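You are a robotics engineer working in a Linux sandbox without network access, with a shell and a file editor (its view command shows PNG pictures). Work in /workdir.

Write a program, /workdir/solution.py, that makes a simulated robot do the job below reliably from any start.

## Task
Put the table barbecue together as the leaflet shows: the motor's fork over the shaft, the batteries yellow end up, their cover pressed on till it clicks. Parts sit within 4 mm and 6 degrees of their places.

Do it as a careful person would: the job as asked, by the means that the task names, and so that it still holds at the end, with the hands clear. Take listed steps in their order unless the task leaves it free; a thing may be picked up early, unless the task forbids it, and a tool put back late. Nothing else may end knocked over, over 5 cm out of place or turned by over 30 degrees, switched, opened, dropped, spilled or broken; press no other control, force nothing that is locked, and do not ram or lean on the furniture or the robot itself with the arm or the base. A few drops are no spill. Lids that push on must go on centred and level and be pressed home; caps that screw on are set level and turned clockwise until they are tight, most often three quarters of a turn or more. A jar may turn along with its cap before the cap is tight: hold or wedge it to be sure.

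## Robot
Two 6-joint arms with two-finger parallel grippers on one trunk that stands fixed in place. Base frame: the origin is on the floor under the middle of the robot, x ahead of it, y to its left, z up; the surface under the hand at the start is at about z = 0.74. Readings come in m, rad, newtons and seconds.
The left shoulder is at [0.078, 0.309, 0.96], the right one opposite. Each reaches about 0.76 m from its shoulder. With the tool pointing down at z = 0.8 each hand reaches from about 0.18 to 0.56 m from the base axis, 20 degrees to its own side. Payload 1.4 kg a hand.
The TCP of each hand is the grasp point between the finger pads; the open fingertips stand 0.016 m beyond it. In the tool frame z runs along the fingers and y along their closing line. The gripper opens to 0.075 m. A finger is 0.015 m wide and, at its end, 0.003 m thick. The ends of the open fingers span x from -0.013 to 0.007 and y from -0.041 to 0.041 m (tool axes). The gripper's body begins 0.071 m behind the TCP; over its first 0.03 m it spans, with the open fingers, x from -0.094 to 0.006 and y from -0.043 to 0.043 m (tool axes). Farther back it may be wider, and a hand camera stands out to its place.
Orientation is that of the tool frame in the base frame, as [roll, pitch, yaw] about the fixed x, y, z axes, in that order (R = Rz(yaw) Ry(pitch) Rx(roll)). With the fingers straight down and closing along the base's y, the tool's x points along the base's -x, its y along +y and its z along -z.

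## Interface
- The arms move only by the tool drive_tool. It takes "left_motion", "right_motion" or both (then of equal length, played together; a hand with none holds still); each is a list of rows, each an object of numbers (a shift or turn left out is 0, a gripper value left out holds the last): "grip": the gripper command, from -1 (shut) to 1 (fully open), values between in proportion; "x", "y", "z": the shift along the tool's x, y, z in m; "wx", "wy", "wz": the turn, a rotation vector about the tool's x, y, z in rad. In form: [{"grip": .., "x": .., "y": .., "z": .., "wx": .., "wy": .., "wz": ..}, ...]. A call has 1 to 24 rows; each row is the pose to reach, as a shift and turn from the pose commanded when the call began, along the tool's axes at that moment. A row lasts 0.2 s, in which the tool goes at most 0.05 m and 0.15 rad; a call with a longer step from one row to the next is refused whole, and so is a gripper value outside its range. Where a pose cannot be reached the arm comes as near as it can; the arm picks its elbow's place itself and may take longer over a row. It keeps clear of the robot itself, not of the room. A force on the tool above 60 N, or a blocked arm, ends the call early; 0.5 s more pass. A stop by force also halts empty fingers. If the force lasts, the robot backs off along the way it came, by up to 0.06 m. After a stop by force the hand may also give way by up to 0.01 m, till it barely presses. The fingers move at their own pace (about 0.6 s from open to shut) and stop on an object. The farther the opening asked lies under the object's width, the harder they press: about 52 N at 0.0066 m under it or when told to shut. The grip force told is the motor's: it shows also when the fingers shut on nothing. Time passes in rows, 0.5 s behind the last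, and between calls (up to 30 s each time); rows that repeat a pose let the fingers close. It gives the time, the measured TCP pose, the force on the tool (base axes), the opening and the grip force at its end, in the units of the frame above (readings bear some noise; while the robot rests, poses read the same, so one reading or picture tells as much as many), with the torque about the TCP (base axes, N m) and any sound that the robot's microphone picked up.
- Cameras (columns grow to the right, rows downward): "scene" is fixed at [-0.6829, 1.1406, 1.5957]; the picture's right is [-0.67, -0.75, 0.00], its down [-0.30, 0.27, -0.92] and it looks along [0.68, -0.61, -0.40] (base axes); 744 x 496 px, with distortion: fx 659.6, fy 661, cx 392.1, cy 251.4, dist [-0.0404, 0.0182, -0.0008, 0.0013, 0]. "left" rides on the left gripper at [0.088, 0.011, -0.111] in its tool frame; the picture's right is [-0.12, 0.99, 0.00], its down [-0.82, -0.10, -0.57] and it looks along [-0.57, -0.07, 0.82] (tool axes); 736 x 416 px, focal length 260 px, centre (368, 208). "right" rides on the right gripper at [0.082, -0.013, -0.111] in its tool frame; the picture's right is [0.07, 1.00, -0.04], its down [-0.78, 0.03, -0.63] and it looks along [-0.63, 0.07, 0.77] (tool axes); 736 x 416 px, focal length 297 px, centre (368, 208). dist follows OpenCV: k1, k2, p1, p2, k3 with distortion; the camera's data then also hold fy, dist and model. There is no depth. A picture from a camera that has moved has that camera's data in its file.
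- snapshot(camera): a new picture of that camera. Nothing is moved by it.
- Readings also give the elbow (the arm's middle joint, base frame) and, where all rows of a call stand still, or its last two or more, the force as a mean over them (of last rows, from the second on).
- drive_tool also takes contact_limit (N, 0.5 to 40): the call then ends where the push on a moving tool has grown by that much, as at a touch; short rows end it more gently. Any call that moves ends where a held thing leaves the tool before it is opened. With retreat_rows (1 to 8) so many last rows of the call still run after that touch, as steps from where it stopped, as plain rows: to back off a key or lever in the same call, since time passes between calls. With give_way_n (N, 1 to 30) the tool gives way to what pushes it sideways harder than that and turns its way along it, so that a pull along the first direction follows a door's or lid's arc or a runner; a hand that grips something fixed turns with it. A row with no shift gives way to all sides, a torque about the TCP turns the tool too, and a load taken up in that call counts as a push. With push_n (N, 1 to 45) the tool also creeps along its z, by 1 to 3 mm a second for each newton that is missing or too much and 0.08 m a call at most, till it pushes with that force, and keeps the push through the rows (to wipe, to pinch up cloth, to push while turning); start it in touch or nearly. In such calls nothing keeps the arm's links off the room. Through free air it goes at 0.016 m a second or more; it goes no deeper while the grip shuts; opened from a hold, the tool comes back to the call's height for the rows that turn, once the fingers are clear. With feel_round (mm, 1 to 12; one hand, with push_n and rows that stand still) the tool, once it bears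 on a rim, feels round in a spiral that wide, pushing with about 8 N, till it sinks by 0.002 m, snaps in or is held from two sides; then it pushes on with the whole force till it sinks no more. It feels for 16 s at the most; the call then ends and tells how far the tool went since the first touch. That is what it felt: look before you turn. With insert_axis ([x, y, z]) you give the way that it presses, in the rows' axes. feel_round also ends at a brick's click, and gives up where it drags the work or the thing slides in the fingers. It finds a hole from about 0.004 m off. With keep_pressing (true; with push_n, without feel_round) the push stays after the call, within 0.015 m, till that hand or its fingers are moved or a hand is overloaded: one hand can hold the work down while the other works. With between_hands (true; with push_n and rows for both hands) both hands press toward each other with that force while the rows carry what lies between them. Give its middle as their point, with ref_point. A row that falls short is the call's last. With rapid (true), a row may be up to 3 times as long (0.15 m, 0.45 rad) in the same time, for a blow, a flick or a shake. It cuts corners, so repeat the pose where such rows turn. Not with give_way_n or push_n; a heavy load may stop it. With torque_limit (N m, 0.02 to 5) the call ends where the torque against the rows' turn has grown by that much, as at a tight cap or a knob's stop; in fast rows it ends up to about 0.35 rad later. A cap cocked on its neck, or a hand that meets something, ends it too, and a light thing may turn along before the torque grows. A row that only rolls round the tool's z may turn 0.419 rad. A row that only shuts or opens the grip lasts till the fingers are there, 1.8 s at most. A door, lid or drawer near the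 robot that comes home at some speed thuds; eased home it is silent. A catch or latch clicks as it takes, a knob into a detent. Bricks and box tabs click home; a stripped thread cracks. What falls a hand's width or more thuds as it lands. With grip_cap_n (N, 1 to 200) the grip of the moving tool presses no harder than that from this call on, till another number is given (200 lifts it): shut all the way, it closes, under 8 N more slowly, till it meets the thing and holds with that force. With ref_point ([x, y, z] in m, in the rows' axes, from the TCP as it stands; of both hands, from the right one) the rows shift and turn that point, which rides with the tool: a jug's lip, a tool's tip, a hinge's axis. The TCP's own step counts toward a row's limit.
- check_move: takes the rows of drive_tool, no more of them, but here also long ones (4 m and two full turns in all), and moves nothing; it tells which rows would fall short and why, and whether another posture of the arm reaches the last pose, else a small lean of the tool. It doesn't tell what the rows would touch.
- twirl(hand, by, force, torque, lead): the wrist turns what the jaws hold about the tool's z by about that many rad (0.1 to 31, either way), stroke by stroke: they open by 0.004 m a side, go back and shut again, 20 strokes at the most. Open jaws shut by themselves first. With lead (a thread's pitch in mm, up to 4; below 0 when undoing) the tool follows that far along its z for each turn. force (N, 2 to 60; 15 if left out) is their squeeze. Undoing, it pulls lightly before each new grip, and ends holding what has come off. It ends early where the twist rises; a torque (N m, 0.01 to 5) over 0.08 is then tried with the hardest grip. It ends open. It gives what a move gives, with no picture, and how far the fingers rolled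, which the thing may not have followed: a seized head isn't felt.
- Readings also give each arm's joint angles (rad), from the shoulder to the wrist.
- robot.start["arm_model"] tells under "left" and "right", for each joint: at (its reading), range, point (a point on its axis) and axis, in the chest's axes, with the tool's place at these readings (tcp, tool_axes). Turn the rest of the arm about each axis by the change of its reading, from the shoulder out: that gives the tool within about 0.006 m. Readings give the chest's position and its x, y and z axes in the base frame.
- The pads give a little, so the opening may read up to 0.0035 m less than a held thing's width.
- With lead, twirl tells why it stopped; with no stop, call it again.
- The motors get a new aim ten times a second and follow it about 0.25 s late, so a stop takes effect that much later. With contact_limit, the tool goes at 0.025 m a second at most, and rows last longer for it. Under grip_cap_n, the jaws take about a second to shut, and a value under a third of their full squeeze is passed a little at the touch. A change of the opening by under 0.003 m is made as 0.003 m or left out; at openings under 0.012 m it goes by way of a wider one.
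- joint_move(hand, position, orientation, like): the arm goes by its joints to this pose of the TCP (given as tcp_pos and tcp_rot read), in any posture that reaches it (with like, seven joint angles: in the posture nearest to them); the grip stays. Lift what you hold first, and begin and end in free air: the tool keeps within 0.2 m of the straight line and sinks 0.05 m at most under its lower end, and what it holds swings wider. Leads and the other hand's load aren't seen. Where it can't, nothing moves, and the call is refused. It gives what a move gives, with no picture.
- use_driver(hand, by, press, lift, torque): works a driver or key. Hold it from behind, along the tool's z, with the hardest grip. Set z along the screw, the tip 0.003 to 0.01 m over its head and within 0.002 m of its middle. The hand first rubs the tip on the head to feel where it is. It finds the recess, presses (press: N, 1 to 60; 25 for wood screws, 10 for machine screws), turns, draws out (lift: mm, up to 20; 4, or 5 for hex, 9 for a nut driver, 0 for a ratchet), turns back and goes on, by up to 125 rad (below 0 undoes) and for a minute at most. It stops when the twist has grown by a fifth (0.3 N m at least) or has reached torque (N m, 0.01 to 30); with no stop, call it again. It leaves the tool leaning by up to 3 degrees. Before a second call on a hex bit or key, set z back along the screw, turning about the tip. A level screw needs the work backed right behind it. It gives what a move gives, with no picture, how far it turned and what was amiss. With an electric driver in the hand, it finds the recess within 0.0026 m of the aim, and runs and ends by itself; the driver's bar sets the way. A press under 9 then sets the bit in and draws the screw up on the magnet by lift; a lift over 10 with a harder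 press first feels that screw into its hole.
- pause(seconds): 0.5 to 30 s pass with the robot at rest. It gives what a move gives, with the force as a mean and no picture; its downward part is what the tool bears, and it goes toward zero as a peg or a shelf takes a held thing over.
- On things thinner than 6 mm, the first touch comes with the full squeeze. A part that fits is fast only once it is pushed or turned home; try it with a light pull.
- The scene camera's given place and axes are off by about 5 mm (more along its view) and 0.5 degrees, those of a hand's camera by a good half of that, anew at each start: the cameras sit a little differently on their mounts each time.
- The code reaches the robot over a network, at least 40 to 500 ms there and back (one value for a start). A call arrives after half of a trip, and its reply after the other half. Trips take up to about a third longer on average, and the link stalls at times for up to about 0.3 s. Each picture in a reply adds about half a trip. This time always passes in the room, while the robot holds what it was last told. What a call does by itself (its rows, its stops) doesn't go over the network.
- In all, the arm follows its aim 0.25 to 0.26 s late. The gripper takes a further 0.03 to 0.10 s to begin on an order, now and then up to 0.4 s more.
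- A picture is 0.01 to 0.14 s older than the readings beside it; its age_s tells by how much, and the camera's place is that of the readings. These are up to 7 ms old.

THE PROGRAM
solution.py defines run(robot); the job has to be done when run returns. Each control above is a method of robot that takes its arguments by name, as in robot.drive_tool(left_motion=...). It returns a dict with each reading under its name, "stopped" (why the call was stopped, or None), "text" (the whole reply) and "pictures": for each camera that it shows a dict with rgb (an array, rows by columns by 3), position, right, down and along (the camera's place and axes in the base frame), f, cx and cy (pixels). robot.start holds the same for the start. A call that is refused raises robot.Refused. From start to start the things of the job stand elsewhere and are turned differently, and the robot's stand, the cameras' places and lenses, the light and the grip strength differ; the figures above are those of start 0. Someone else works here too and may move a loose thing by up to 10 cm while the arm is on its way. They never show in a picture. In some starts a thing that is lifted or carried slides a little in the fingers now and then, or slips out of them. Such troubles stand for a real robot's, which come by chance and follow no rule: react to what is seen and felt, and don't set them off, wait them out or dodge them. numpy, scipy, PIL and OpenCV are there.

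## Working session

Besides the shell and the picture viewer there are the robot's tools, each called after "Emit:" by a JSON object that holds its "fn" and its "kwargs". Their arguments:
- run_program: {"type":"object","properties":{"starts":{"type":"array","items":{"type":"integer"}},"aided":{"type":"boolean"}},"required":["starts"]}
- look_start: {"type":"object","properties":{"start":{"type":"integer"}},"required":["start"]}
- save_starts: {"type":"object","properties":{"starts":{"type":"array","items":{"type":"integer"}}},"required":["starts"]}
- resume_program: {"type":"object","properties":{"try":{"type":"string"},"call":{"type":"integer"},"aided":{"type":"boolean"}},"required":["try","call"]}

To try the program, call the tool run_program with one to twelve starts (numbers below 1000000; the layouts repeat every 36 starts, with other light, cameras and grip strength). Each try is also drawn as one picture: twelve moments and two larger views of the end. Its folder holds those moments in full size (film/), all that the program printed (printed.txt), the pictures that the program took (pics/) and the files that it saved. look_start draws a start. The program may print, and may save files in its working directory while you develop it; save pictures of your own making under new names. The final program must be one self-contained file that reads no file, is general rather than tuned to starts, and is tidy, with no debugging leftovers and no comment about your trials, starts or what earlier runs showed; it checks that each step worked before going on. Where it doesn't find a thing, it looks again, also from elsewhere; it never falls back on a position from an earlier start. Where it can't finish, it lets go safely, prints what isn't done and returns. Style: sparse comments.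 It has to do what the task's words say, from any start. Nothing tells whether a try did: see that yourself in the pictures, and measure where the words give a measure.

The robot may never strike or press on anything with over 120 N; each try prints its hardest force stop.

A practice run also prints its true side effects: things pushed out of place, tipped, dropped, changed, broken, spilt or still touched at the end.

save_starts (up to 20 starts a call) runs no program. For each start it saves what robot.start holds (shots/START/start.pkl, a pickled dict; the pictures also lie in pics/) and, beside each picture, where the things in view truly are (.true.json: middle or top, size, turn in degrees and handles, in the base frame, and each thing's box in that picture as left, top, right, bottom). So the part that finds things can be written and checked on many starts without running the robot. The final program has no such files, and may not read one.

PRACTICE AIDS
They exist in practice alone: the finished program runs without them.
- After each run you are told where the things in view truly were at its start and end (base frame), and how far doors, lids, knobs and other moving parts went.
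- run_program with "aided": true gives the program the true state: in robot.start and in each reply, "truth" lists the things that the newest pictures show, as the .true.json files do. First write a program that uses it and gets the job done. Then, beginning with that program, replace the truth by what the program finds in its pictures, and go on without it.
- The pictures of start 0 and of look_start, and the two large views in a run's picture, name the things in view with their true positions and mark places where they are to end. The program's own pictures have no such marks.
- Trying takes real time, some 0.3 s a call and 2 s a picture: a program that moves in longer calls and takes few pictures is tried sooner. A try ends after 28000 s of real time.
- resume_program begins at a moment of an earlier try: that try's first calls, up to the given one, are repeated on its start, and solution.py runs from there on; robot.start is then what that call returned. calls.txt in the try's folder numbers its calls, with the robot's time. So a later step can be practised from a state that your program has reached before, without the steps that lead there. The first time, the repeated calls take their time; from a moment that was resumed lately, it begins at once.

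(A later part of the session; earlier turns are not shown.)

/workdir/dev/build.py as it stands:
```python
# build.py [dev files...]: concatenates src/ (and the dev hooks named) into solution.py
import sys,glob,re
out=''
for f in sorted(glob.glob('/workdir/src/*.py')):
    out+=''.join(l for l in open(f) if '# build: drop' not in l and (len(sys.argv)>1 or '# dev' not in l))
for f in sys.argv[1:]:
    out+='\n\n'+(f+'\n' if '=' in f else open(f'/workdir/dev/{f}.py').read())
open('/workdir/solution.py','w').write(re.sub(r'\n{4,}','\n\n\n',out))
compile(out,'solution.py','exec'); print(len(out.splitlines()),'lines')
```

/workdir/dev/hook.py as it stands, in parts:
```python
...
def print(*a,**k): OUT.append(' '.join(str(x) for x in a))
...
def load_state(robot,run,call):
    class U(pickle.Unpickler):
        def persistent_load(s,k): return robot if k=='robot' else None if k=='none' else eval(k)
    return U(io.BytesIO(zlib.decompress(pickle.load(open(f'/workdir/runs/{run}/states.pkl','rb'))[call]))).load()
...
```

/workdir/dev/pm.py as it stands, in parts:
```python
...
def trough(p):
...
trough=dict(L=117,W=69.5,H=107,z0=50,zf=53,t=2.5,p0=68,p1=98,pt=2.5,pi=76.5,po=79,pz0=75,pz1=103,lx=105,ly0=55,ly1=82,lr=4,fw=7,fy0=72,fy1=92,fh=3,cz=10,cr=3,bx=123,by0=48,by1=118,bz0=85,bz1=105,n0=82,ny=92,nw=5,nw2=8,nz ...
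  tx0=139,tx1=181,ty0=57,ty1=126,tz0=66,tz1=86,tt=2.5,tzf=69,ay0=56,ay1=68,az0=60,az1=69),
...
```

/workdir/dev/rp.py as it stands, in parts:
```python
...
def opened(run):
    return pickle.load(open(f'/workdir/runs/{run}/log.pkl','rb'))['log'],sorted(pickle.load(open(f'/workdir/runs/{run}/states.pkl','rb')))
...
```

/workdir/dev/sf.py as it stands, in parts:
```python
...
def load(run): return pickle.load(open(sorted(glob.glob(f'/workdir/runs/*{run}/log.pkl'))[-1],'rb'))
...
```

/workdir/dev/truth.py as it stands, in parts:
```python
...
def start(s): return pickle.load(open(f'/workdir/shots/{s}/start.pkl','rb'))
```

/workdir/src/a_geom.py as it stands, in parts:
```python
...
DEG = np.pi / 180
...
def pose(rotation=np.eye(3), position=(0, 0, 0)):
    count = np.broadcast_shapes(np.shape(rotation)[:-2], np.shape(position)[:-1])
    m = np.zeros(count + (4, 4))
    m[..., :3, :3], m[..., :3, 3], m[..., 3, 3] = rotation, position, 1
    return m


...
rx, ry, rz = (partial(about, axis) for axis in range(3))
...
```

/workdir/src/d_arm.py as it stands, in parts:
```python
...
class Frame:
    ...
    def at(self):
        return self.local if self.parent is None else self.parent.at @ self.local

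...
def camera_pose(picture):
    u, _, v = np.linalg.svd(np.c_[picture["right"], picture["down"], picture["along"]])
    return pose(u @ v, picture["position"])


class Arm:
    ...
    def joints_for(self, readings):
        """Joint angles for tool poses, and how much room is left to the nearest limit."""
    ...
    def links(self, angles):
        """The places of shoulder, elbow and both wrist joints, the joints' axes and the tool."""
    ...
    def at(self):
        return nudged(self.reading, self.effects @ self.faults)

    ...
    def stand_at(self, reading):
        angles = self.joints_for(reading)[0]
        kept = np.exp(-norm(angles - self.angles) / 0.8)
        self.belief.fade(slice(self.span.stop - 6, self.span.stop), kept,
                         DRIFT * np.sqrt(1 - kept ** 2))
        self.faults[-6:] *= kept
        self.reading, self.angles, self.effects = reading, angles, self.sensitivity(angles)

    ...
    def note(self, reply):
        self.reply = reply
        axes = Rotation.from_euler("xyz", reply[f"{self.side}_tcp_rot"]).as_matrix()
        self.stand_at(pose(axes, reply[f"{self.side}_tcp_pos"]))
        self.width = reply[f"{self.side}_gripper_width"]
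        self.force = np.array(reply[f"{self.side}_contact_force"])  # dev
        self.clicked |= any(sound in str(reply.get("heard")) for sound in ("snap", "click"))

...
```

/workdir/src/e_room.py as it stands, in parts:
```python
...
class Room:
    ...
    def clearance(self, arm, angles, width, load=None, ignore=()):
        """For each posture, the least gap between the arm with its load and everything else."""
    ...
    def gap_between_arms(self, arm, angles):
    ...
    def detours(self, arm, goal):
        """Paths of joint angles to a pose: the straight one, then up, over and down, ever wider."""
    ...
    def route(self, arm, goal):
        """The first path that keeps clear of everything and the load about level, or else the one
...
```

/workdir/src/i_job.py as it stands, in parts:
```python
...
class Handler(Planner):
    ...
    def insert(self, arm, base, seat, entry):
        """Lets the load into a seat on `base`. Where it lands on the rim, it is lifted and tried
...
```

Emit:
{"fn": "run_program", "kwargs": {"starts": [308,309,310,311,312,313,314,315]}}

```text
start 308: the program ran to its end; ended at 1062 s after 665 calls; force stops 0; side effects: none; picture: runs/043_start308/film.png
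truly, at the start (base frame, m): barbecue trough middle [0.426, -0.282, 0.824], turned -104.0 degrees; charcoal grate middle [0.223, -0.223, 0.772], turned -90.0 degrees; notched spit rest middle [0.263, -0.538, 0.78], turned -4.0 degrees; notched spit rest middle [0.265, -0.497, 0.78], turned -4.0 degrees; brass worm shaft middle [0.307, -0.63, 0.766], turned -19.0 degrees; red spit motor middle [0.263, -0.403, 0.776], turned -103.0 degrees; blue battery middle [0.752, -0.478, 0.768], turned 55.0 degrees; blue battery middle [0.683, -0.332, 0.768], turned -90.0 degrees; cogged spit middle [0.321, 0.236, 0.767], turned -87.0 degrees; cogged spit middle [0.323, 0.191, 0.767], turned -87.0 degrees; cogged spit middle [0.325, 0.147, 0.767], turned -87.0 degrees; cogged spit middle [0.327, 0.102, 0.767], turned -87.0 degrees; cogged spit middle [0.329, 0.057, 0.767], turned -87.0 degrees; cogged spit middle [0.331, 0.013, 0.767], turned -87.0 degrees; red cog guard middle [0.437, -0.762, 0.757], turned -5.0 degrees; battery cover middle [0.591, -0.465, 0.759], turned 103.0 degrees
truly, at the end (base frame, m): barbecue trough middle [0.385, -0.203, 0.824], turned -90.0 degrees; charcoal grate middle [0.362, -0.179, 0.818], turned 91.0 degrees; notched spit rest middle [0.435, -0.179, 0.856], turned -89.0 degrees; notched spit rest middle [0.29, -0.18, 0.856], turned 90.0 degrees; brass worm shaft middle [0.455, -0.18, 0.852], turned -90.0 degrees; red spit motor middle [0.457, -0.327, 0.846], turned -90.0 degrees; cogged spit middle [0.326, -0.086, 0.874], turned -89.0 degrees; cogged spit middle [0.327, -0.124, 0.874], turned -89.0 degrees; cogged spit middle [0.327, -0.16, 0.874], turned -90.0 degrees; cogged spit middle [0.327, -0.199, 0.874], turned -90.0 degrees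; cogged spit middle [0.327, -0.236, 0.874], turned -89.0 degrees; cogged spit middle [0.327, -0.273, 0.874], turned -90.0 degrees; red cog guard middle [0.472, -0.178, 0.903], turned 90.0 degrees; battery cover middle [0.458, -0.333, 0.885], turned 91.0 degrees; slotted block middle [0.264, -0.519, 0.756], turned -94.0 degrees; shaft block middle [0.308, -0.629, 0.756], turned -109.0 degrees
The barbecue is put together.

start 309: the program ran to its end; ended at 1092 s after 621 calls; force stops 0; side effects: none; picture: runs/043_start309/film.png
truly, at the start (base frame, m): barbecue trough middle [0.489, -0.01, 0.812], turned -92.0 degrees; charcoal grate middle [0.284, 0.027, 0.759], turned -91.0 degrees; notched spit rest middle [0.408, -0.29, 0.768], turned 7.0 degrees; notched spit rest middle [0.402, -0.245, 0.768], turned 7.0 degrees; brass worm shaft middle [0.399, -0.374, 0.753], turned 176.0 degrees; red spit motor middle [0.305, -0.128, 0.764], turned -124.0 degrees; blue battery middle [0.652, -0.319, 0.755], turned -173.0 degrees; blue battery middle [0.573, -0.265, 0.755], turned -172.0 degrees; cogged spit middle [0.418, 0.474, 0.755], turned -97.0 degrees; cogged spit middle [0.412, 0.429, 0.755], turned -97.0 degrees; cogged spit middle [0.407, 0.383, 0.755], turned -97.0 degrees; cogged spit middle [0.402, 0.338, 0.755], turned -97.0 degrees; cogged spit middle [0.396, 0.292, 0.755], turned -97.0 degrees; cogged spit middle [0.391, 0.248, 0.755], turned -97.0 degrees; red cog guard middle [0.766, -0.244, 0.744], turned 84.0 degrees; battery cover middle [0.651, -0.173, 0.746], turned 90.0 degrees
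truly, at the end (base frame, m): barbecue trough middle [0.345, 0.032, 0.812], turned -171.0 degrees; charcoal grate middle [0.365, 0.058, 0.807], turned -171.0 degrees; notched spit rest middle [0.355, 0.131, 0.846], turned 9.0 degrees; notched spit rest middle [0.378, -0.015, 0.846], turned 9.0 degrees; brass worm shaft middle [0.383, -0.036, 0.841], turned -171.0 degrees; red spit motor middle [0.23, -0.06, 0.835], turned -171.0 degrees; cogged spit middle [0.455, 0.109, 0.863], turned -171.0 degrees; cogged spit middle [0.417, 0.104, 0.863], turned -171.0 degrees; cogged spit middle [0.38, 0.097, 0.863], turned -171.0 degrees; cogged spit middle [0.341, 0.09, 0.863], turned -171.0 degrees; cogged spit middle [0.305, 0.085, 0.863], turned -171.0 degrees; cogged spit middle [0.267, 0.079, 0.863], turned -171.0 degrees; red cog guard middle [0.384, -0.052, 0.893], turned 9.0 degrees; battery cover middle [0.225, -0.061, 0.875], turned -171.0 degrees; shaft block middle [0.399, -0.375, 0.743], turned -94.0 degrees; spit rack middle [0.441, 0.356, 0.745], turned -97.0 degrees
The barbecue is put together.

start 310: the program ran to its end; ended at 1216 s after 680 calls; force stops 0; side effects: none; picture: runs/043_start310/film.png
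truly, at the start (base frame, m): barbecue trough middle [0.441, -0.084, 0.825], turned -84.0 degrees; charcoal grate middle [0.244, -0.064, 0.772], turned -86.0 degrees; notched spit rest middle [0.346, -0.383, 0.78], turned -5.0 degrees; notched spit rest middle [0.35, -0.339, 0.78], turned -5.0 degrees; brass worm shaft middle [0.385, -0.463, 0.766], turned -9.0 degrees; red spit motor middle [0.198, -0.242, 0.777], turned -16.0 degrees; blue battery middle [0.582, -0.566, 0.768], turned -71.0 degrees; blue battery middle [0.586, -0.051, 0.768], turned 5.0 degrees; cogged spit middle [0.376, 0.356, 0.768], turned -96.0 degrees; cogged spit middle [0.371, 0.31, 0.768], turned -96.0 degrees; cogged spit middle [0.366, 0.266, 0.768], turned -96.0 degrees; cogged spit middle [0.362, 0.221, 0.768], turned -96.0 degrees; cogged spit middle [0.357, 0.176, 0.768], turned -96.0 degrees; cogged spit middle [0.352, 0.131, 0.768], turned -96.0 degrees; red cog guard middle [0.355, -0.598, 0.757], turned 30.0 degrees; battery cover middle [0.722, -0.419, 0.759], turned -114.0 degrees
truly, at the end (base frame, m): barbecue trough middle [0.402, -0.107, 0.825], turned -108.0 degrees; charcoal grate middle [0.388, -0.077, 0.819], turned -107.0 degrees; notched spit rest middle [0.319, -0.055, 0.858], turned 73.0 degrees; notched spit rest middle [0.459, -0.099, 0.858], turned 73.0 degrees; brass worm shaft middle [0.478, -0.105, 0.853], turned 73.0 degrees; red spit motor middle [0.434, -0.249, 0.847], turned -108.0 degrees; cogged spit middle [0.381, 0.024, 0.875], turned -108.0 degrees; cogged spit middle [0.371, -0.013, 0.875], turned -108.0 degrees; cogged spit middle [0.359, -0.048, 0.875], turned -108.0 degrees; cogged spit middle [0.348, -0.084, 0.875], turned -107.0 degrees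; cogged spit middle [0.338, -0.12, 0.875], turned -108.0 degrees; cogged spit middle [0.326, -0.155, 0.875], turned -108.0 degrees; red cog guard middle [0.495, -0.11, 0.905], turned 73.0 degrees; battery cover middle [0.432, -0.254, 0.887], turned -108.0 degrees; shaft block middle [0.385, -0.463, 0.756], turned -99.0 degrees; slotted block middle [0.348, -0.362, 0.756], turned -96.0 degrees
The barbecue is put together.

start 311: the program ran to its end; ended at 1074 s after 636 calls; force stops 0; side effects: none; picture: runs/043_start311/film.png
truly, at the start (base frame, m): barbecue trough middle [0.516, 0.016, 0.814], turned -92.0 degrees; charcoal grate middle [0.309, 0.069, 0.76], turned -84.0 degrees; notched spit rest middle [0.381, -0.252, 0.769], turned 7.0 degrees; notched spit rest middle [0.376, -0.213, 0.769], turned 7.0 degrees; brass worm shaft middle [0.369, -0.329, 0.754], turned -164.0 degrees; red spit motor middle [0.335, -0.126, 0.765], turned 18.0 degrees; blue battery middle [0.727, -0.185, 0.756], turned 145.0 degrees; blue battery middle [0.599, -0.393, 0.756], turned 88.0 degrees; cogged spit middle [0.28, 0.487, 0.756], turned -41.0 degrees; cogged spit middle [0.316, 0.457, 0.756], turned -41.0 degrees; cogged spit middle [0.35, 0.427, 0.756], turned -41.0 degrees; cogged spit middle [0.386, 0.397, 0.756], turned -41.0 degrees; cogged spit middle [0.422, 0.367, 0.756], turned -41.0 degrees; cogged spit middle [0.457, 0.336, 0.756], turned -41.0 degrees; red cog guard middle [0.387, -0.395, 0.745], turned 13.0 degrees; battery cover middle [0.416, -0.47, 0.747], turned -94.0 degrees
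truly, at the end (base frame, m): barbecue trough middle [0.354, 0.073, 0.814], turned -162.0 degrees; charcoal grate middle [0.371, 0.102, 0.809], turned -162.0 degrees; notched spit rest middle [0.346, 0.174, 0.848], turned 18.0 degrees; notched spit rest middle [0.393, 0.031, 0.848], turned 18.0 degrees; brass worm shaft middle [0.401, 0.011, 0.844], turned -161.0 degrees; red spit motor middle [0.254, -0.039, 0.838], turned -162.0 degrees; cogged spit middle [0.45, 0.169, 0.866], turned -162.0 degrees; cogged spit middle [0.413, 0.156, 0.866], turned -162.0 degrees; cogged spit middle [0.376, 0.144, 0.866], turned -162.0 degrees; cogged spit middle [0.34, 0.132, 0.866], turned -162.0 degrees; cogged spit middle [0.303, 0.12, 0.866], turned -162.0 degrees; cogged spit middle [0.266, 0.108, 0.866], turned -162.0 degrees; red cog guard middle [0.407, -0.006, 0.897], turned 18.0 degrees; battery cover middle [0.249, -0.041, 0.879], turned 18.0 degrees; spit rack middle [0.393, 0.441, 0.746], turned -40.0 degrees; shaft block middle [0.369, -0.327, 0.744], turned -74.0 degrees
The barbecue is put together.

start 312: the program ran to its end; ended at 1259 s after 709 calls; force stops 0; side effects: none; picture: runs/043_start312/film.png
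truly, at the start (base frame, m): barbecue trough middle [0.443, 0.097, 0.819], turned -83.0 degrees; charcoal grate middle [0.23, 0.134, 0.763], turned -82.0 degrees; notched spit rest middle [0.325, -0.168, 0.772], turned 7.0 degrees; notched spit rest middle [0.32, -0.125, 0.772], turned 7.0 degrees; brass worm shaft middle [0.366, -0.238, 0.757], turned -173.0 degrees; red spit motor middle [0.29, -0.049, 0.768], turned 140.0 degrees; blue battery middle [0.509, -0.302, 0.759], turned -8.0 degrees; blue battery middle [0.671, 0.036, 0.759], turned 133.0 degrees; cogged spit middle [0.226, 0.55, 0.759], turned -78.0 degrees; cogged spit middle [0.235, 0.504, 0.759], turned -78.0 degrees; cogged spit middle [0.245, 0.457, 0.759], turned -78.0 degrees; cogged spit middle [0.254, 0.411, 0.759], turned -79.0 degrees; cogged spit middle [0.264, 0.363, 0.759], turned -78.0 degrees; cogged spit middle [0.273, 0.316, 0.759], turned -78.0 degrees; red cog guard middle [0.376, -0.416, 0.747], turned -89.0 degrees; battery cover middle [0.683, -0.081, 0.749], turned -49.0 degrees
truly, at the end (base frame, m): barbecue trough middle [0.415, 0.058, 0.819], turned -137.0 degrees; charcoal grate middle [0.417, 0.094, 0.813], turned -136.0 degrees; notched spit rest middle [0.363, 0.15, 0.854], turned 43.0 degrees; notched spit rest middle [0.47, 0.037, 0.854], turned 44.0 degrees; brass worm shaft middle [0.488, 0.022, 0.85], turned -136.0 degrees; red spit motor middle [0.37, -0.089, 0.843], turned -136.0 degrees; cogged spit middle [0.463, 0.189, 0.873], turned -137.0 degrees; cogged spit middle [0.435, 0.162, 0.873], turned -137.0 degrees; cogged spit middle [0.405, 0.135, 0.873], turned -137.0 degrees; cogged spit middle [0.375, 0.108, 0.873], turned -136.0 degrees; cogged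 spit middle [0.347, 0.081, 0.873], turned -137.0 degrees; cogged spit middle [0.319, 0.053, 0.873], turned -136.0 degrees; red cog guard middle [0.376, -0.416, 0.747], turned -89.0 degrees; battery cover middle [0.366, -0.093, 0.885], turned -136.0 degrees; slotted block middle [0.322, -0.146, 0.746], turned -83.0 degrees; shaft block middle [0.366, -0.239, 0.746], turned -83.0 degrees
Stopped: the job makes no headway.
While clearing up: the left arm finds no free way.
Not done: cog guard.

start 313: the program ran to its end; ended at 1112 s after 709 calls; force stops 0; side effects: none; picture: runs/043_start313/film.png
truly, at the start (base frame, m): barbecue trough middle [0.466, -0.009, 0.818], turned -101.0 degrees; charcoal grate middle [0.269, 0.076, 0.763], turned -96.0 degrees; notched spit rest middle [0.308, -0.24, 0.772], turned 6.0 degrees; notched spit rest middle [0.304, -0.2, 0.772], turned 6.0 degrees; brass worm shaft middle [0.294, -0.35, 0.756], turned 167.0 degrees; red spit motor middle [0.252, -0.098, 0.768], turned -10.0 degrees; blue battery middle [0.68, -0.177, 0.759], turned 62.0 degrees; blue battery middle [0.626, -0.095, 0.759], turned -147.0 degrees; cogged spit middle [0.385, 0.517, 0.758], turned -86.0 degrees; cogged spit middle [0.389, 0.469, 0.758], turned -86.0 degrees; cogged spit middle [0.392, 0.422, 0.758], turned -86.0 degrees; cogged spit middle [0.396, 0.374, 0.758], turned -86.0 degrees; cogged spit middle [0.4, 0.326, 0.758], turned -86.0 degrees; cogged spit middle [0.403, 0.279, 0.758], turned -86.0 degrees; red cog guard middle [0.633, -0.48, 0.747], turned 11.0 degrees; battery cover middle [0.607, -0.231, 0.749], turned -104.0 degrees
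truly, at the end (base frame, m): barbecue trough middle [0.395, 0.03, 0.818], turned -135.0 degrees; charcoal grate middle [0.397, 0.065, 0.812], turned -135.0 degrees; notched spit rest middle [0.342, 0.119, 0.853], turned 45.0 degrees; notched spit rest middle [0.452, 0.01, 0.853], turned 45.0 degrees; brass worm shaft middle [0.467, -0.006, 0.849], turned -135.0 degrees; red spit motor middle [0.355, -0.118, 0.842], turned -135.0 degrees; cogged spit middle [0.439, 0.162, 0.872], turned -135.0 degrees; cogged spit middle [0.412, 0.135, 0.872], turned -135.0 degrees; cogged spit middle [0.384, 0.107, 0.872], turned -135.0 degrees; cogged spit middle [0.355, 0.078, 0.872], turned -135.0 degrees; cogged spit middle [0.327, 0.05, 0.872], turned -135.0 degrees; cogged spit middle [0.299, 0.022, 0.872], turned -135.0 degrees; battery cover middle [0.351, -0.122, 0.884], turned -135.0 degrees; shaft block middle [0.294, -0.35, 0.746], turned -103.0 degrees; spit rack middle [0.433, 0.401, 0.748], turned -86.0 degrees; slotted block middle [0.306, -0.22, 0.746], turned -84.0 degrees
The barbecue is put together.

start 314: the program ran to its end; ended at 1602 s after 817 calls; force stops 0; side effects: none; picture: runs/043_start314/film.png
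truly, at the start (base frame, m): barbecue trough middle [0.456, -0.145, 0.827], turned -69.0 degrees; charcoal grate middle [0.22, -0.012, 0.775], turned -92.0 degrees; notched spit rest middle [0.354, -0.376, 0.784], turned -5.0 degrees; notched spit rest middle [0.357, -0.335, 0.784], turned -5.0 degrees; brass worm shaft middle [0.397, -0.477, 0.769], turned -164.0 degrees; red spit motor middle [0.229, -0.209, 0.78], turned -139.0 degrees; blue battery middle [0.546, -0.315, 0.771], turned -130.0 degrees; blue battery middle [0.643, -0.35, 0.771], turned 180.0 degrees; cogged spit middle [0.329, 0.381, 0.771], turned -76.0 degrees; cogged spit middle [0.34, 0.338, 0.771], turned -76.0 degrees; cogged spit middle [0.35, 0.294, 0.771], turned -76.0 degrees; cogged spit middle [0.361, 0.25, 0.771], turned -76.0 degrees; cogged spit middle [0.372, 0.207, 0.771], turned -76.0 degrees; cogged spit middle [0.383, 0.163, 0.771], turned -76.0 degrees; red cog guard middle [0.324, -0.575, 0.76], turned -20.0 degrees; battery cover middle [0.724, -0.413, 0.762], turned 108.0 degrees
truly, at the end (base frame, m): barbecue trough middle [0.41, -0.143, 0.827], turned -105.0 degrees; charcoal grate middle [0.396, -0.113, 0.822], turned -105.0 degrees; notched spit rest middle [0.465, -0.131, 0.86], turned 75.0 degrees; notched spit rest middle [0.326, -0.094, 0.86], turned 75.0 degrees; brass worm shaft middle [0.486, -0.137, 0.856], turned -106.0 degrees; red spit motor middle [0.447, -0.282, 0.85], turned -105.0 degrees; cogged spit middle [0.385, -0.013, 0.877], turned -105.0 degrees; cogged spit middle [0.377, -0.051, 0.877], turned -105.0 degrees; cogged spit middle [0.366, -0.085, 0.877], turned -105.0 degrees; cogged spit middle [0.356, -0.121, 0.877], turned -105.0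 degrees; cogged spit middle [0.346, -0.158, 0.877], turned -105.0 degrees; cogged spit middle [0.337, -0.193, 0.877], turned -105.0 degrees; red cog guard middle [0.503, -0.141, 0.907], turned 75.0 degrees; battery cover middle [0.446, -0.287, 0.889], turned 75.0 degrees; shaft block middle [0.397, -0.476, 0.759], turned -74.0 degrees; slotted block middle [0.355, -0.358, 0.759], turned -95.0 degrees
The barbecue is put together.

start 315: the program ran to its end; ended at 1159 s after 658 calls; force stops 0; side effects: none; picture: runs/043_start315/film.png
truly, at the start (base frame, m): barbecue trough middle [0.468, 0.145, 0.829], turned -88.0 degrees; charcoal grate middle [0.276, 0.157, 0.776], turned -88.0 degrees; notched spit rest middle [0.419, -0.16, 0.785], turned -2.0 degrees; notched spit rest middle [0.42, -0.121, 0.785], turned -2.0 degrees; brass worm shaft middle [0.349, -0.235, 0.77], turned -177.0 degrees; red spit motor middle [0.34, -0.005, 0.781], turned -20.0 degrees; blue battery middle [0.472, -0.351, 0.773], turned 179.0 degrees; blue battery middle [0.62, 0.219, 0.773], turned -142.0 degrees; cogged spit middle [0.333, 0.587, 0.772], turned -85.0 degrees; cogged spit middle [0.337, 0.541, 0.772], turned -85.0 degrees; cogged spit middle [0.341, 0.497, 0.772], turned -85.0 degrees; cogged spit middle [0.345, 0.451, 0.772], turned -85.0 degrees; cogged spit middle [0.349, 0.406, 0.772], turned -85.0 degrees; cogged spit middle [0.353, 0.36, 0.772], turned -85.0 degrees; red cog guard middle [0.789, -0.221, 0.761], turned 11.0 degrees; battery cover middle [0.748, 0.085, 0.763], turned -23.0 degrees
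truly, at the end (base frame, m): barbecue trough middle [0.344, 0.053, 0.829], turned -156.0 degrees; charcoal grate middle [0.357, 0.083, 0.824], turned -156.0 degrees; notched spit rest middle [0.387, 0.015, 0.862], turned 24.0 degrees; notched spit rest middle [0.326, 0.151, 0.862], turned 24.0 degrees; brass worm shaft middle [0.396, -0.004, 0.858], turned -156.0 degrees; red spit motor middle [0.257, -0.066, 0.852], turned -156.0 degrees; cogged spit middle [0.427, 0.157, 0.88], turned -156.0 degrees; cogged spit middle [0.393, 0.141, 0.88], turned -156.0 degrees; cogged spit middle [0.358, 0.124, 0.88], turned -156.0 degrees; cogged spit middle [0.324, 0.109, 0.88], turned -156.0 degrees; cogged spit middle [0.289, 0.093, 0.88], turned -156.0 degrees; cogged spit middle [0.255, 0.078, 0.88], turned -156.0 degrees; red cog guard middle [0.789, -0.221, 0.761], turned 11.0 degrees; battery cover middle [0.252, -0.068, 0.892], turned 24.0 degrees; slotted block middle [0.42, -0.142, 0.76], turned -92.0 degrees; shaft block middle [0.349, -0.234, 0.76], turned -87.0 degrees
Stopped: the job makes no headway.
While clearing up: the left arm finds no free way.
Not done: cog guard.
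```

```bash
cd /workdir && python - <<'E'
import cv2,numpy as np,glob
I=[]
for r in ('312','315','313'):
    f=sorted(glob.glob(f'runs/043_start{r}/film/*.png'))[-1]; p=sorted(glob.glob(f'runs/043_start{r}/pics/*.png')); print(r,[x.split('/')[-1] for x in p[-6:]])
    I.append(np.hstack([cv2.resize(cv2.imread(f),(624,416)),cv2.imread(p[-1])]))
cv2.imwrite('view/a.png',np.vstack(I))
E
tail -4 runs/043_start312/calls.txt; sed -n '/# moving$/,/def visit/p' src/e_room.py
```

```text
312 ['739_left.png', '744_left.png', '747_left.png', '749_left.png', '752_right.png', '756_left.png']
315 ['687_left.png', '692_left.png', '695_left.png', '697_left.png', '701_right.png', '704_left.png']
313 ['734_right.png', '736_right.png', '740_right.png', '742_right.png', '750_right.png', '756_right.png']
706 1223.3 s drive_tool
707 1227.1 s drive_tool
708 1227.2 s snapshot
709 1258.6 s drive_tool
    # moving

    def gap(self, centres, radii, bodies):
        """The least distance of each set of balls from the table and the bodies."""
        gaps = centres[..., 2] - self.level - self.unknown + 0.003 * (radii < 0.002)
        for shape, placement in bodies:
            gaps = np.minimum(gaps, shape.distance(apply(inv(placement), centres), radii + 0.025))
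        return (gaps - radii).min(-1)

    def clearance(self, arm, angles, width, load=None, ignore=()):
        """For each posture, the least gap between the arm with its load and everything else."""
        centres, radii, tool = arm.balls(angles, width)
        own = np.arange(len(radii) - 7)
        least = (TRUNK.distance(centres, radii + 0.05) - radii)[..., own[:-3]].min(-1) - 0.022
        if load is not None:
            own = np.r_[own, len(radii) + np.arange(len(load))]
            centres = np.concatenate([centres, apply(tool, load)], -2)
            radii = np.r_[radii, np.zeros(len(load))]
        bodies = [t.body for t in self.things if t is not arm.held and t not in ignore]
        least = np.minimum(least, self.gap(centres, radii, bodies + [(TRUNK, np.eye(4))]))

        shoulder, elbow = np.split(arm.links(angles)[0][..., :2, :], 2, -2)
        offsets, along = centres[..., own, :] - shoulder, unit(elbow - shoulder)
        nearest = (offsets * along).sum(-1, keepdims=True).clip(0, 0.264) * along
        return np.minimum(least, (norm(offsets - nearest, axis=-1) - radii[own] - 0.04).min(-1))

    def load_of(self, arm):
        return arm.held and apply(arm.held.local, arm.held.kind.shape.probes * self.scale)

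    def gap_between_arms(self, arm, angles):
        def balls(one, at):
            centres, radii, tool = one.balls(at, one.width)
            big = (radii > 0.008) | (np.arange(len(radii)) % 6 == 0)
            load = np.zeros((0, 3)) if one.held is None else self.load_of(one)[::4]
            return (np.concatenate([centres[..., big, :], apply(tool, load)], -2),
                    np.r_[radii[big], np.full(len(load), 0.01)])

        other = self.other(arm)
        (a, ra), (b, rb) = balls(arm, angles), balls(other, other.angles)
        return (norm(a[..., None, :] - b, axis=-1) - ra[:, None] - rb).min((-1, -2))

    def detours(self, arm, goal):
        """Paths of joint angles to a pose: the straight one, then up, over and down, ever wider."""
        ends = np.array([arm.command, arm.reading_for(goal)])
        slopes = np.multiply.outer(SLANTS, np.arange(0, 0.4, 0.0125)).mT
        legs = arm.joints_for(pose(position=slopes) @ ends[:, None, None])[0]
        legs[:, :, 1:] = legs[:, :, 1:].clip(*INNER_LIMITS)
        level = np.rint((ends[:, 2, 3].max() - ends[:, 2, 3]) / 0.0125).astype(int)
        shapes = [((0, 0), (0, 0), 0)] + [(slant, level + rise, 0) for slant in ((0, 0), (1, 0))
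                                          for rise in range(0, 16, 3)]
        chance = np.random.default_rng(0)
        for slants, width in product([(0, 0, 1), (0, 0, 0, 1, 2, 3, 4, 5)], np.linspace(0.1, 0.6, 150)):
            bulge = width * (chance.normal(size=6) - [0, 0.5, 0.8, 0, 0, 0])
            shapes.append((chance.choice(slants, 2), chance.integers(0, level + 10), bulge))
        for slant, (up, down), bulge in shapes:
            first, last = legs[0, slant[0], :up + 1], legs[1, slant[1], :down + 1][::-1]
            count = int((np.abs(first[-1] - last[0]) + 3 * np.abs(bulge)).max() / 0.04) + 2
            share = np.linspace(0, 1, count)[1:-1, None]
            over = first[-1] + share * (last[0] - first[-1]) + np.sin(np.pi * share) * bulge
            path = np.r_[first, over.clip(*INNER_LIMITS), last]
            outward = ((arm.links(path)[0][:, 3] - arm.foot) * rz(path[:, 0])[..., 0]).sum(1)
            if outward.min() > min(0.09, *outward[[0, -1]]) - 0.01:
                yield path

    def route(self, arm, goal):
        """The first path that keeps clear of everything and the load about level, or else the one
        that does so best."""
        plans = []
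        for path in self.detours(arm, goal):
            gaps = np.minimum(self.clearance(arm, path, arm.width, self.load_of(arm)),
                              self.gap_between_arms(arm, path) - 0.02)
            gone = np.r_[0, np.cumsum(norm(np.diff(path, axis=0), axis=1))]
            wanted = np.minimum(np.minimum(gaps[0] + 0.02 * gone, 0.02),
                                gaps[-1] + 0.02 * (gone[-1] - gone)) - 0.002
            share = ((gaps + 0.003) / (wanted.clip(0) + 0.003))[gaps < wanted].min(initial=1)
            ups = arm.links(path)[2][:, 2, :3]
            tilts = np.arccos((ups @ ups[0]).clip(-1, 1)) * bool(arm.held)
            swing = max(0, tilts.max() - tilts[-1] - 0.45)
            if share > 0.45:
                plans.append((0.5 * swing + 0.01 * gone[-1] - min(share, 0.85), path))
            if share > 0.85 and not swing:
                break
        if plans and min(p[0] for p in plans) > -0.72: self.tight(arm, *min(plans, key=lambda plan: plan[0]))  # dev
        return min(plans, key=lambda plan: plan[0])[1] if plans else None

    def travel(self, arm, goal, opening=None):
        path = self.route(arm, goal)
        if path is None:
            raise Trouble(f"the {arm.side} arm finds no free way")
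        arm.follow(path, pace=0.6 if arm.held else 0.85)
        if not arm.in_step or norm(arm.miss[:3]) > (0.012 if arm.held else 0.005):
            arm.fall_in_step()
        if opening is not None and abs(opening - arm.width) > 0.004:
            arm.jaws(opening)

    def leanings(self, arm, tools):
        """The poses, leant ever more from or toward the shoulder."""
        leans = np.array([0, 0.05, -0.05, 0.1, -0.1, 0.2, -0.2, 0.35])
        axis = np.cross(tools[..., :3, 3] - arm.foot, UP)
        return nudged(tools, np.multiply.outer(leans, np.concatenate([0 * axis, unit(axis)], -1)))

    def within_reach(self, arm, tool):
        tools = self.leanings(arm, tool)
        return tools[np.argmax(arm.solve(tools)[1].clip(None, 0.01))]

    def stand_off(self, arm, tool, distance, opening):
        """A pose about that far behind the given one, in reach and with room for the jaws."""
        if distance < 0.01:
            return shift(z=distance) @ tool
        back, up = combinations(distance * np.array([1, 0.7, 0.4]), distance * np.arange(5) / 3)
        tools = self.leanings(arm, shift(z=up) @ tool @ shift(z=-back)).reshape(-1, 4, 4)
        angles, spare = arm.solve(tools)
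        cost = (norm(twist_between(tools[0], tools) * np.repeat([1, 0.15], 3), axis=1)
                + 20 * (distance / 6 - self.clearance(arm, angles, opening)).clip(0)
                + 20 * (0.03 - spare).clip(0))
        return tools[cost.argmin()]

    def hover(self, arm, tool):
        """Stands the open hand off from a pose, so that its camera sees what is there."""
        self.travel(arm, self.stand_off(arm, tool, 0.06, 0.065), 0.065)

    def park(self, arm):
        angles = np.array([np.sign(arm.foot[1]) * 0.7, 0.1, -0.1, -0.2, 0, 0])
        if np.abs(arm.angles - angles).max() > 0.25:
            self.travel(arm, arm.links(angles)[2])

    def visit(self, arm, target, heading, elevation, distance):
```

View /workdir/view/a.png

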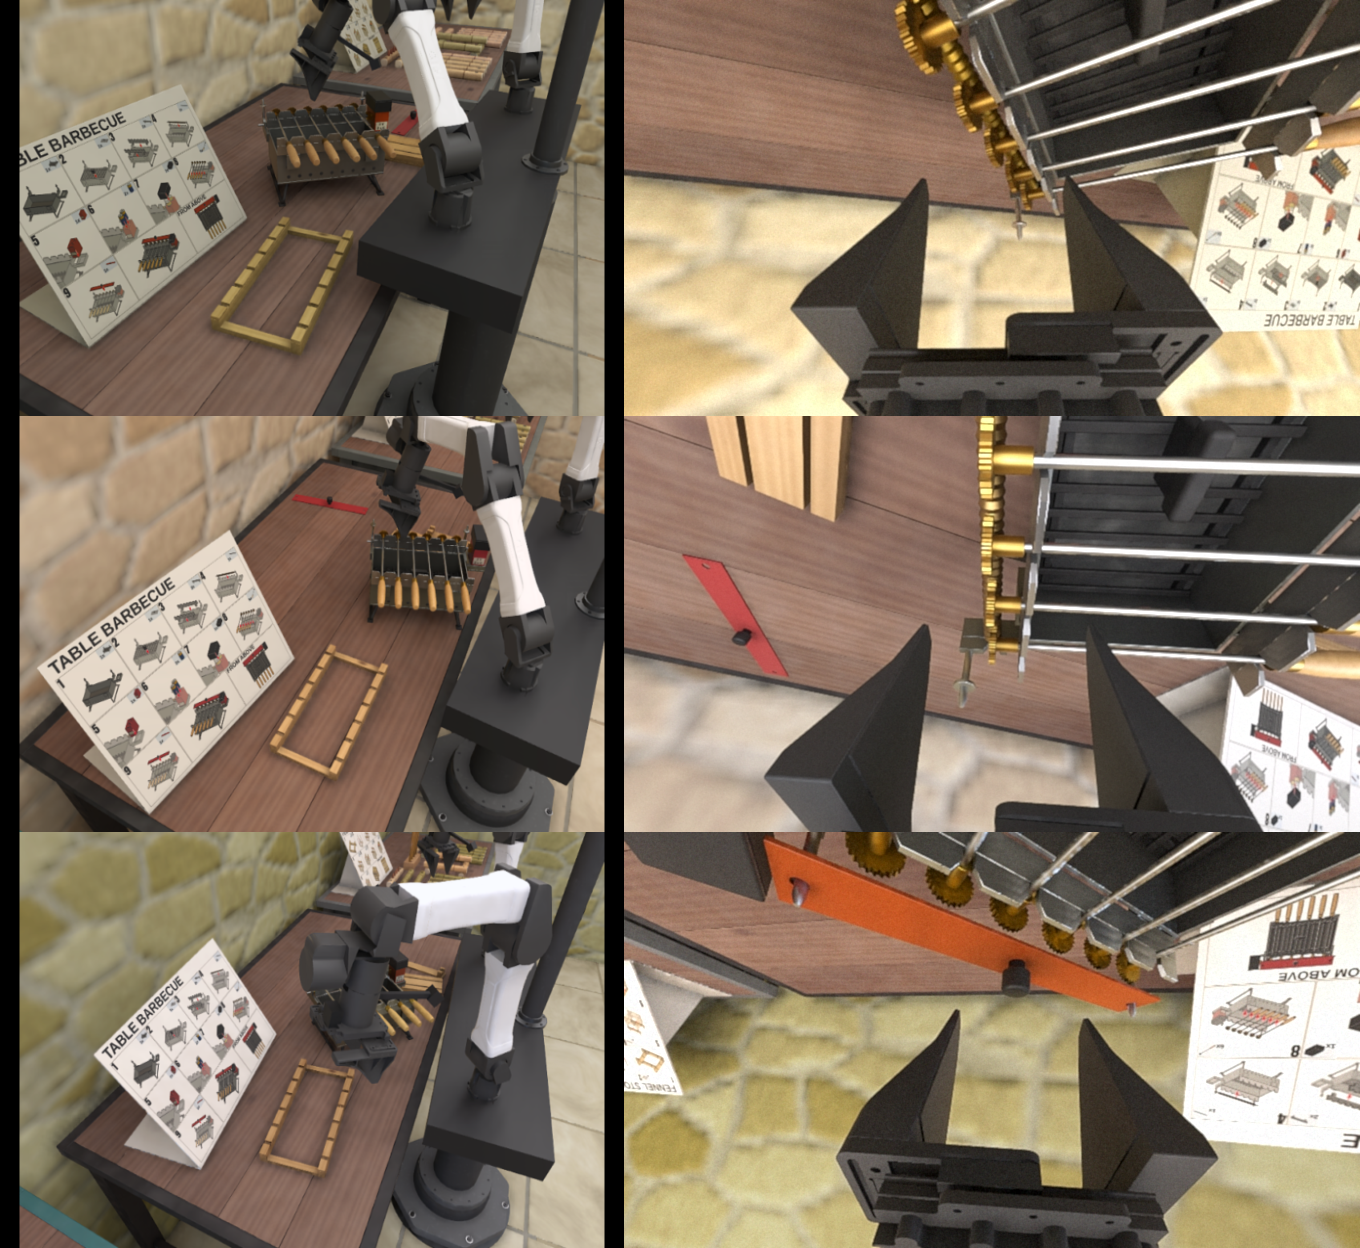

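```bash
cd /workdir && tail -9 runs/043_start315/calls.txt; cat runs/043_start315/pics/704_left.json | tr -d ' \n' | cut -c1-600; echo; python dev/build.py hook r0; cat > dev/stuck.py <<'E'
import sys,json; sys.path.insert(0,'/workdir/dev'); from rp import *
def stuck():
  for old,new,pic,c,yaw in (('036_start168','043_start312','756',(.4165,.0935),-136.5),('036_start171','043_start315','704',(.3565,.083),-156)):
    log,states=opened(old)
    for s in states[::-1]:
        job=load_state(None,old,s)
        if len(job.done)==14 and not any(a.held for a in job.arms): break
    job.trough.local=inv(job.table.at)@pose(rz(yaw*DEG),(*c,job.trough.at[2,3]))
    L,R=job.arms
    cam=camera_pose(json.load(open(f'/workdir/runs/{new}/pics/{pic}_left.json')))
    L.stand_at(cam@inv(L.mount)); L.command=L.reading; L.width=.075
    R.stand_at(R.links(np.array([-.7,.1,-.1,-.2,0,0]))[2]); R.command=R.reading
    yield job,L
if __name__=='__main__':
  for job,L in stuck():
    P(L.angles,L.at[:3,3],job.clearance(L,L.angles,.075))
    goal=L.links(np.array([.7,.1,-.1,-.2,0,0]))[2]
    P('route',job.route(L,goal) is not None,len(list(job.detours(L,goal))))
    for path in list(job.detours(L,goal))[:4]: P((job.clearance(L,path,.075)*1000).round()[::2],job.gap_between_arms(L,path).min())
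E
python dev/stuck.py
```

```text
650 1104.4 s snapshot
651 1114.4 s drive_tool
652 1118.5 s drive_tool
653 1119.5 s drive_tool
654 1119.6 s snapshot
655 1123.8 s drive_tool
656 1127.7 s drive_tool
657 1127.8 s snapshot
658 1159.3 s drive_tool
{"position":[0.3358,-0.0171,1.0045],"right":[-0.4247,0.9001,-0.0978],"down":[0.5897,0.3569,0.7245],"along":[0.687,0.25,-0.6823],"f":299.4,"cx":368.0,"cy":208.0,"age_s":0.046}

2801 lines
[-0.63  0.99 -0.97 -0.15  0.42  0.99] [0.47 0.03 0.92] 0.024933426155155602
route True 292
[25. 24. 25. 25. 35. 44. 29. 25. 27. 25. 25. 30. 49. 54. 36. 60. 38.] 0.40001750483445553
[25. 10. 23. 27. 31. 47. 55. 63. 62. 59. 54. 35. 26. 28. 27. 27. 37. 54. 52. 34. 59. 38.] 0.37677096015191286
[25. 10. 23. 27. 31. 47. 54. 54. 56. 57. 56. 53. 48. 41. 32. 52. 50. 46. 32. 62. 46. 30. 52. 33. 27.] 0.3671383342516348
[25. 10. 23. 27. 31. 47. 54. 49. 45. 49. 52. 53. 52. 49. 45. 39. 32. 67. 57. 46. 34. 61. 46. 31. 49. 37. 33. 27.] 0.3591706816520535
[-0.58  0.65 -0.33 -0.54  0.04  1.17] [0.43 0.02 0.91] 0.010411354971235081
route True 281
[10. 14. 23. 25. 26. 25. 50. 47. 39. 30. 66. 57. 44. 31. 60. 43. 27.] 0.3748622812571983
[10. 23. 25. 50. 32. 57. 62. 62. 60. 56. 50. 42. 32. 68. 56. 43. 28. 58. 42. 67. 47. 28.] 0.3321288109214645
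[10. 23. 25. 50. 32. 57. 55. 54. 55. 55. 52. 48. 42. 34. 25. 60. 49. 36. 66. 51. 36. 59. 41. 29. 31.] 0.3321288109214645
[10. 23. 25. 50. 32. 57. 55. 50. 45. 48. 49. 49. 47. 43. 38. 32. 67. 58. 48. 37. 64. 50. 36. 55. 38. 27. 29. 31.] 0.3295452128107905
```

```bash
cd /workdir && cat > solution.py <<'E'
import pickle
def run(robot):
    print(robot.start['text'][:1500], robot.start['stopped'])
    pickle.dump(robot.start,open('s.pkl','wb'))
E
```

```text
(no output)
```

Emit:
{"fn": "resume_program", "kwargs": {"try": "043_start315", "call": 658}}

```text
start 315: the program ran to its end; ended at 1159 s after 0 calls; force stops 0; side effects: none; picture: runs/044_start315/film.png
truly, at the start (base frame, m): barbecue trough middle [0.468, 0.145, 0.829], turned -88.0 degrees; charcoal grate middle [0.276, 0.157, 0.776], turned -88.0 degrees; notched spit rest middle [0.419, -0.16, 0.785], turned -2.0 degrees; notched spit rest middle [0.42, -0.121, 0.785], turned -2.0 degrees; brass worm shaft middle [0.349, -0.235, 0.77], turned -177.0 degrees; red spit motor middle [0.34, -0.005, 0.781], turned -20.0 degrees; blue battery middle [0.472, -0.351, 0.773], turned 179.0 degrees; blue battery middle [0.62, 0.219, 0.773], turned -142.0 degrees; cogged spit middle [0.333, 0.587, 0.772], turned -85.0 degrees; cogged spit middle [0.337, 0.541, 0.772], turned -85.0 degrees; cogged spit middle [0.341, 0.497, 0.772], turned -85.0 degrees; cogged spit middle [0.345, 0.451, 0.772], turned -85.0 degrees; cogged spit middle [0.349, 0.406, 0.772], turned -85.0 degrees; cogged spit middle [0.353, 0.36, 0.772], turned -85.0 degrees; red cog guard middle [0.789, -0.221, 0.761], turned 11.0 degrees; battery cover middle [0.748, 0.085, 0.763], turned -23.0 degrees
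truly, at the end (base frame, m): barbecue trough middle [0.344, 0.053, 0.829], turned -156.0 degrees; charcoal grate middle [0.357, 0.083, 0.824], turned -156.0 degrees; notched spit rest middle [0.387, 0.015, 0.862], turned 24.0 degrees; notched spit rest middle [0.326, 0.151, 0.862], turned 24.0 degrees; brass worm shaft middle [0.396, -0.004, 0.858], turned -156.0 degrees; red spit motor middle [0.257, -0.066, 0.852], turned -156.0 degrees; blue battery middle [0.247, -0.055, 0.878], turned 103.0 degrees; cogged spit middle [0.427, 0.157, 0.88], turned -156.0 degrees; cogged spit middle [0.393, 0.141, 0.88], turned -156.0 degrees; cogged spit middle [0.358, 0.124, 0.88], turned -156.0 degrees; cogged spit middle [0.324, 0.109, 0.88], turned -156.0 degrees; cogged spit middle [0.289, 0.093, 0.88], turned -156.0 degrees; cogged spit middle [0.255, 0.078, 0.88], turned -156.0 degrees; red cog guard middle [0.789, -0.221, 0.761], turned 11.0 degrees; battery cover middle [0.252, -0.068, 0.892], turned 24.0 degrees; slotted block middle [0.42, -0.142, 0.76], turned -92.0 degrees
clock: 1159.3
left_tcp_pos: [0.4322, 0.0262, 0.9207]
left_tcp_rot: [-3.128, 0.237, -2.618]
left_contact_force: [-2.7, 2.5, -0.9]
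left_moment: [-0.04, 0.0, -0.03]
left_gripper_width: 0.0745
left_grip_force: 0.0
left_joint angles: [0.625, 0.757, 0.0, 0.998, 1.274, 1.78, 1.134]
left_elbow: [0.2232, 0.182, 1.1519]
right_tcp_pos: [0.2923, -0.4959, 1.0393]
right_tcp_rot: [3.105, 0.216, 2.417]
right_contact_force: [-2.9, 2.0, -2.5]
right_moment: [0.0, -0.02, 0.06]
right_gripper_width: 0.0745
right_grip_force: 0.1
right_joint angles: [-0.721, 0.115, 0.0, 1.452, 1.358, 1.536, 0.005]
right_elbow: [0.0979, -0.333, 1.2218]
right joints allow a turn about the tool's z of: [2.094, -2.094]
chest position: [0.0001, 0.0, 0.9598]
chest axes: [[1.0, 0.0, 0.0], [0.0, 1.0, 0.0], [0.0, 0.0, 1.0]] None
```

```bash
cd /workdir && python dev/build.py hook r0
```

```text
2801 lines
```

```bash
cd /workdir && cat > /tmp/a.py <<'E'
import sys,collections,json; sys.path.insert(0,'/workdir/dev'); from rp import *
log,st=opened('042_start219')
P(collections.Counter((n,tuple(x[:5] for x in k if 'motion' in x),tuple(x[:5] for x in r if 'allow' in x)) for n,k,r in log))
s=pickle.load(open('runs/044_start315/s.pkl','rb')); P(list(s['pictures']))
job=load_state(None,'042_start219',st[3]); L=job.arms[0]; L.note(s); P(L.angles,L.joints_for(L.reading)[1])
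for c,p in s['pictures'].items(): P(c,np.array(p['position'])*1000,p['along'])
E
python /tmp/a.py; for f in 695_left 697_left 701_right; do cat runs/043_start315/pics/$f.json | tr -d ' \n' | cut -c1-140; echo; done; tail -16 runs/043_start315/calls.txt | tr '\n' ';'; tail -10 runs/043_start312/calls.txt | tr '\n' ';'
```

```text
Counter({('drive_tool', ('right',), ('right',)): 296, ('drive_tool', ('left_',), ('left ',)): 284, ('snapshot', (), ()): 218, ('joint_move', (), ()): 3, ('start', (), ()): 1})
[]
[-0.62  0.76 -0.58 -0.29  0.21  1.14] 0.2547017399401263
{"position":[0.1935,0.0576,1.0449],"right":[-0.1172,0.9873,-0.1068],"down":[0.6673,0.158,0.7278],"along":[0.7354,0.0141,-0.6774],"f":299.4,"

{"position":[0.333,0.2089,1.0376],"right":[0.9765,0.1783,-0.1216],"down":[0.2052,-0.5915,0.7798],"along":[0.0672,-0.7863,-0.6141],"f":299.4,

{"position":[0.2782,-0.0583,1.0462],"right":[-0.5684,0.822,-0.0349],"down":[0.6005,0.4434,0.6655],"along":[0.5624,0.3574,-0.7456],"f":252.1,

643 1093.6 s drive_tool;644 1095.0 s drive_tool;645 1095.2 s snapshot;646 1099.3 s drive_tool;647 1100.4 s drive_tool;648 1100.5 s snapshot;649 1104.3 s drive_tool;650 1104.4 s snapshot;651 1114.4 s drive_tool;652 1118.5 s drive_tool;653 1119.5 s drive_tool;654 1119.6 s snapshot;655 1123.8 s drive_tool;656 1127.7 s drive_tool;657 1127.8 s snapshot;658 1159.3 s drive_tool;700 1200.5 s snapshot;701 1204.8 s drive_tool;702 1204.8 s snapshot;703 1215.1 s drive_tool;704 1219.1 s drive_tool;705 1219.2 s snapshot;706 1223.3 s drive_tool;707 1227.1 s drive_tool;708 1227.2 s snapshot;709 1258.6 s drive_tool;
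```

```bash
cd /workdir && grep -n "\.angles" src/*.py
```

```text
src/d_arm.py:155:        self.angles, self.droop, self.miss = np.zeros((3, 6))
src/d_arm.py:260:        kept = np.exp(-norm(angles - self.angles) / 0.8)
src/d_arm.py:264:        self.reading, self.angles, self.effects = reading, angles, self.sensitivity(angles)
src/e_room.py:68:            centres, radii, _ = seen.balls(seen.angles, seen.width)
src/e_room.py:69:            upper = np.linspace(*seen.links(seen.angles)[0][:2], 7)
src/e_room.py:290:        (a, ra), (b, rb) = balls(arm, angles), balls(other, other.angles)
src/e_room.py:375:        if np.abs(arm.angles - angles).max() > 0.25:
```

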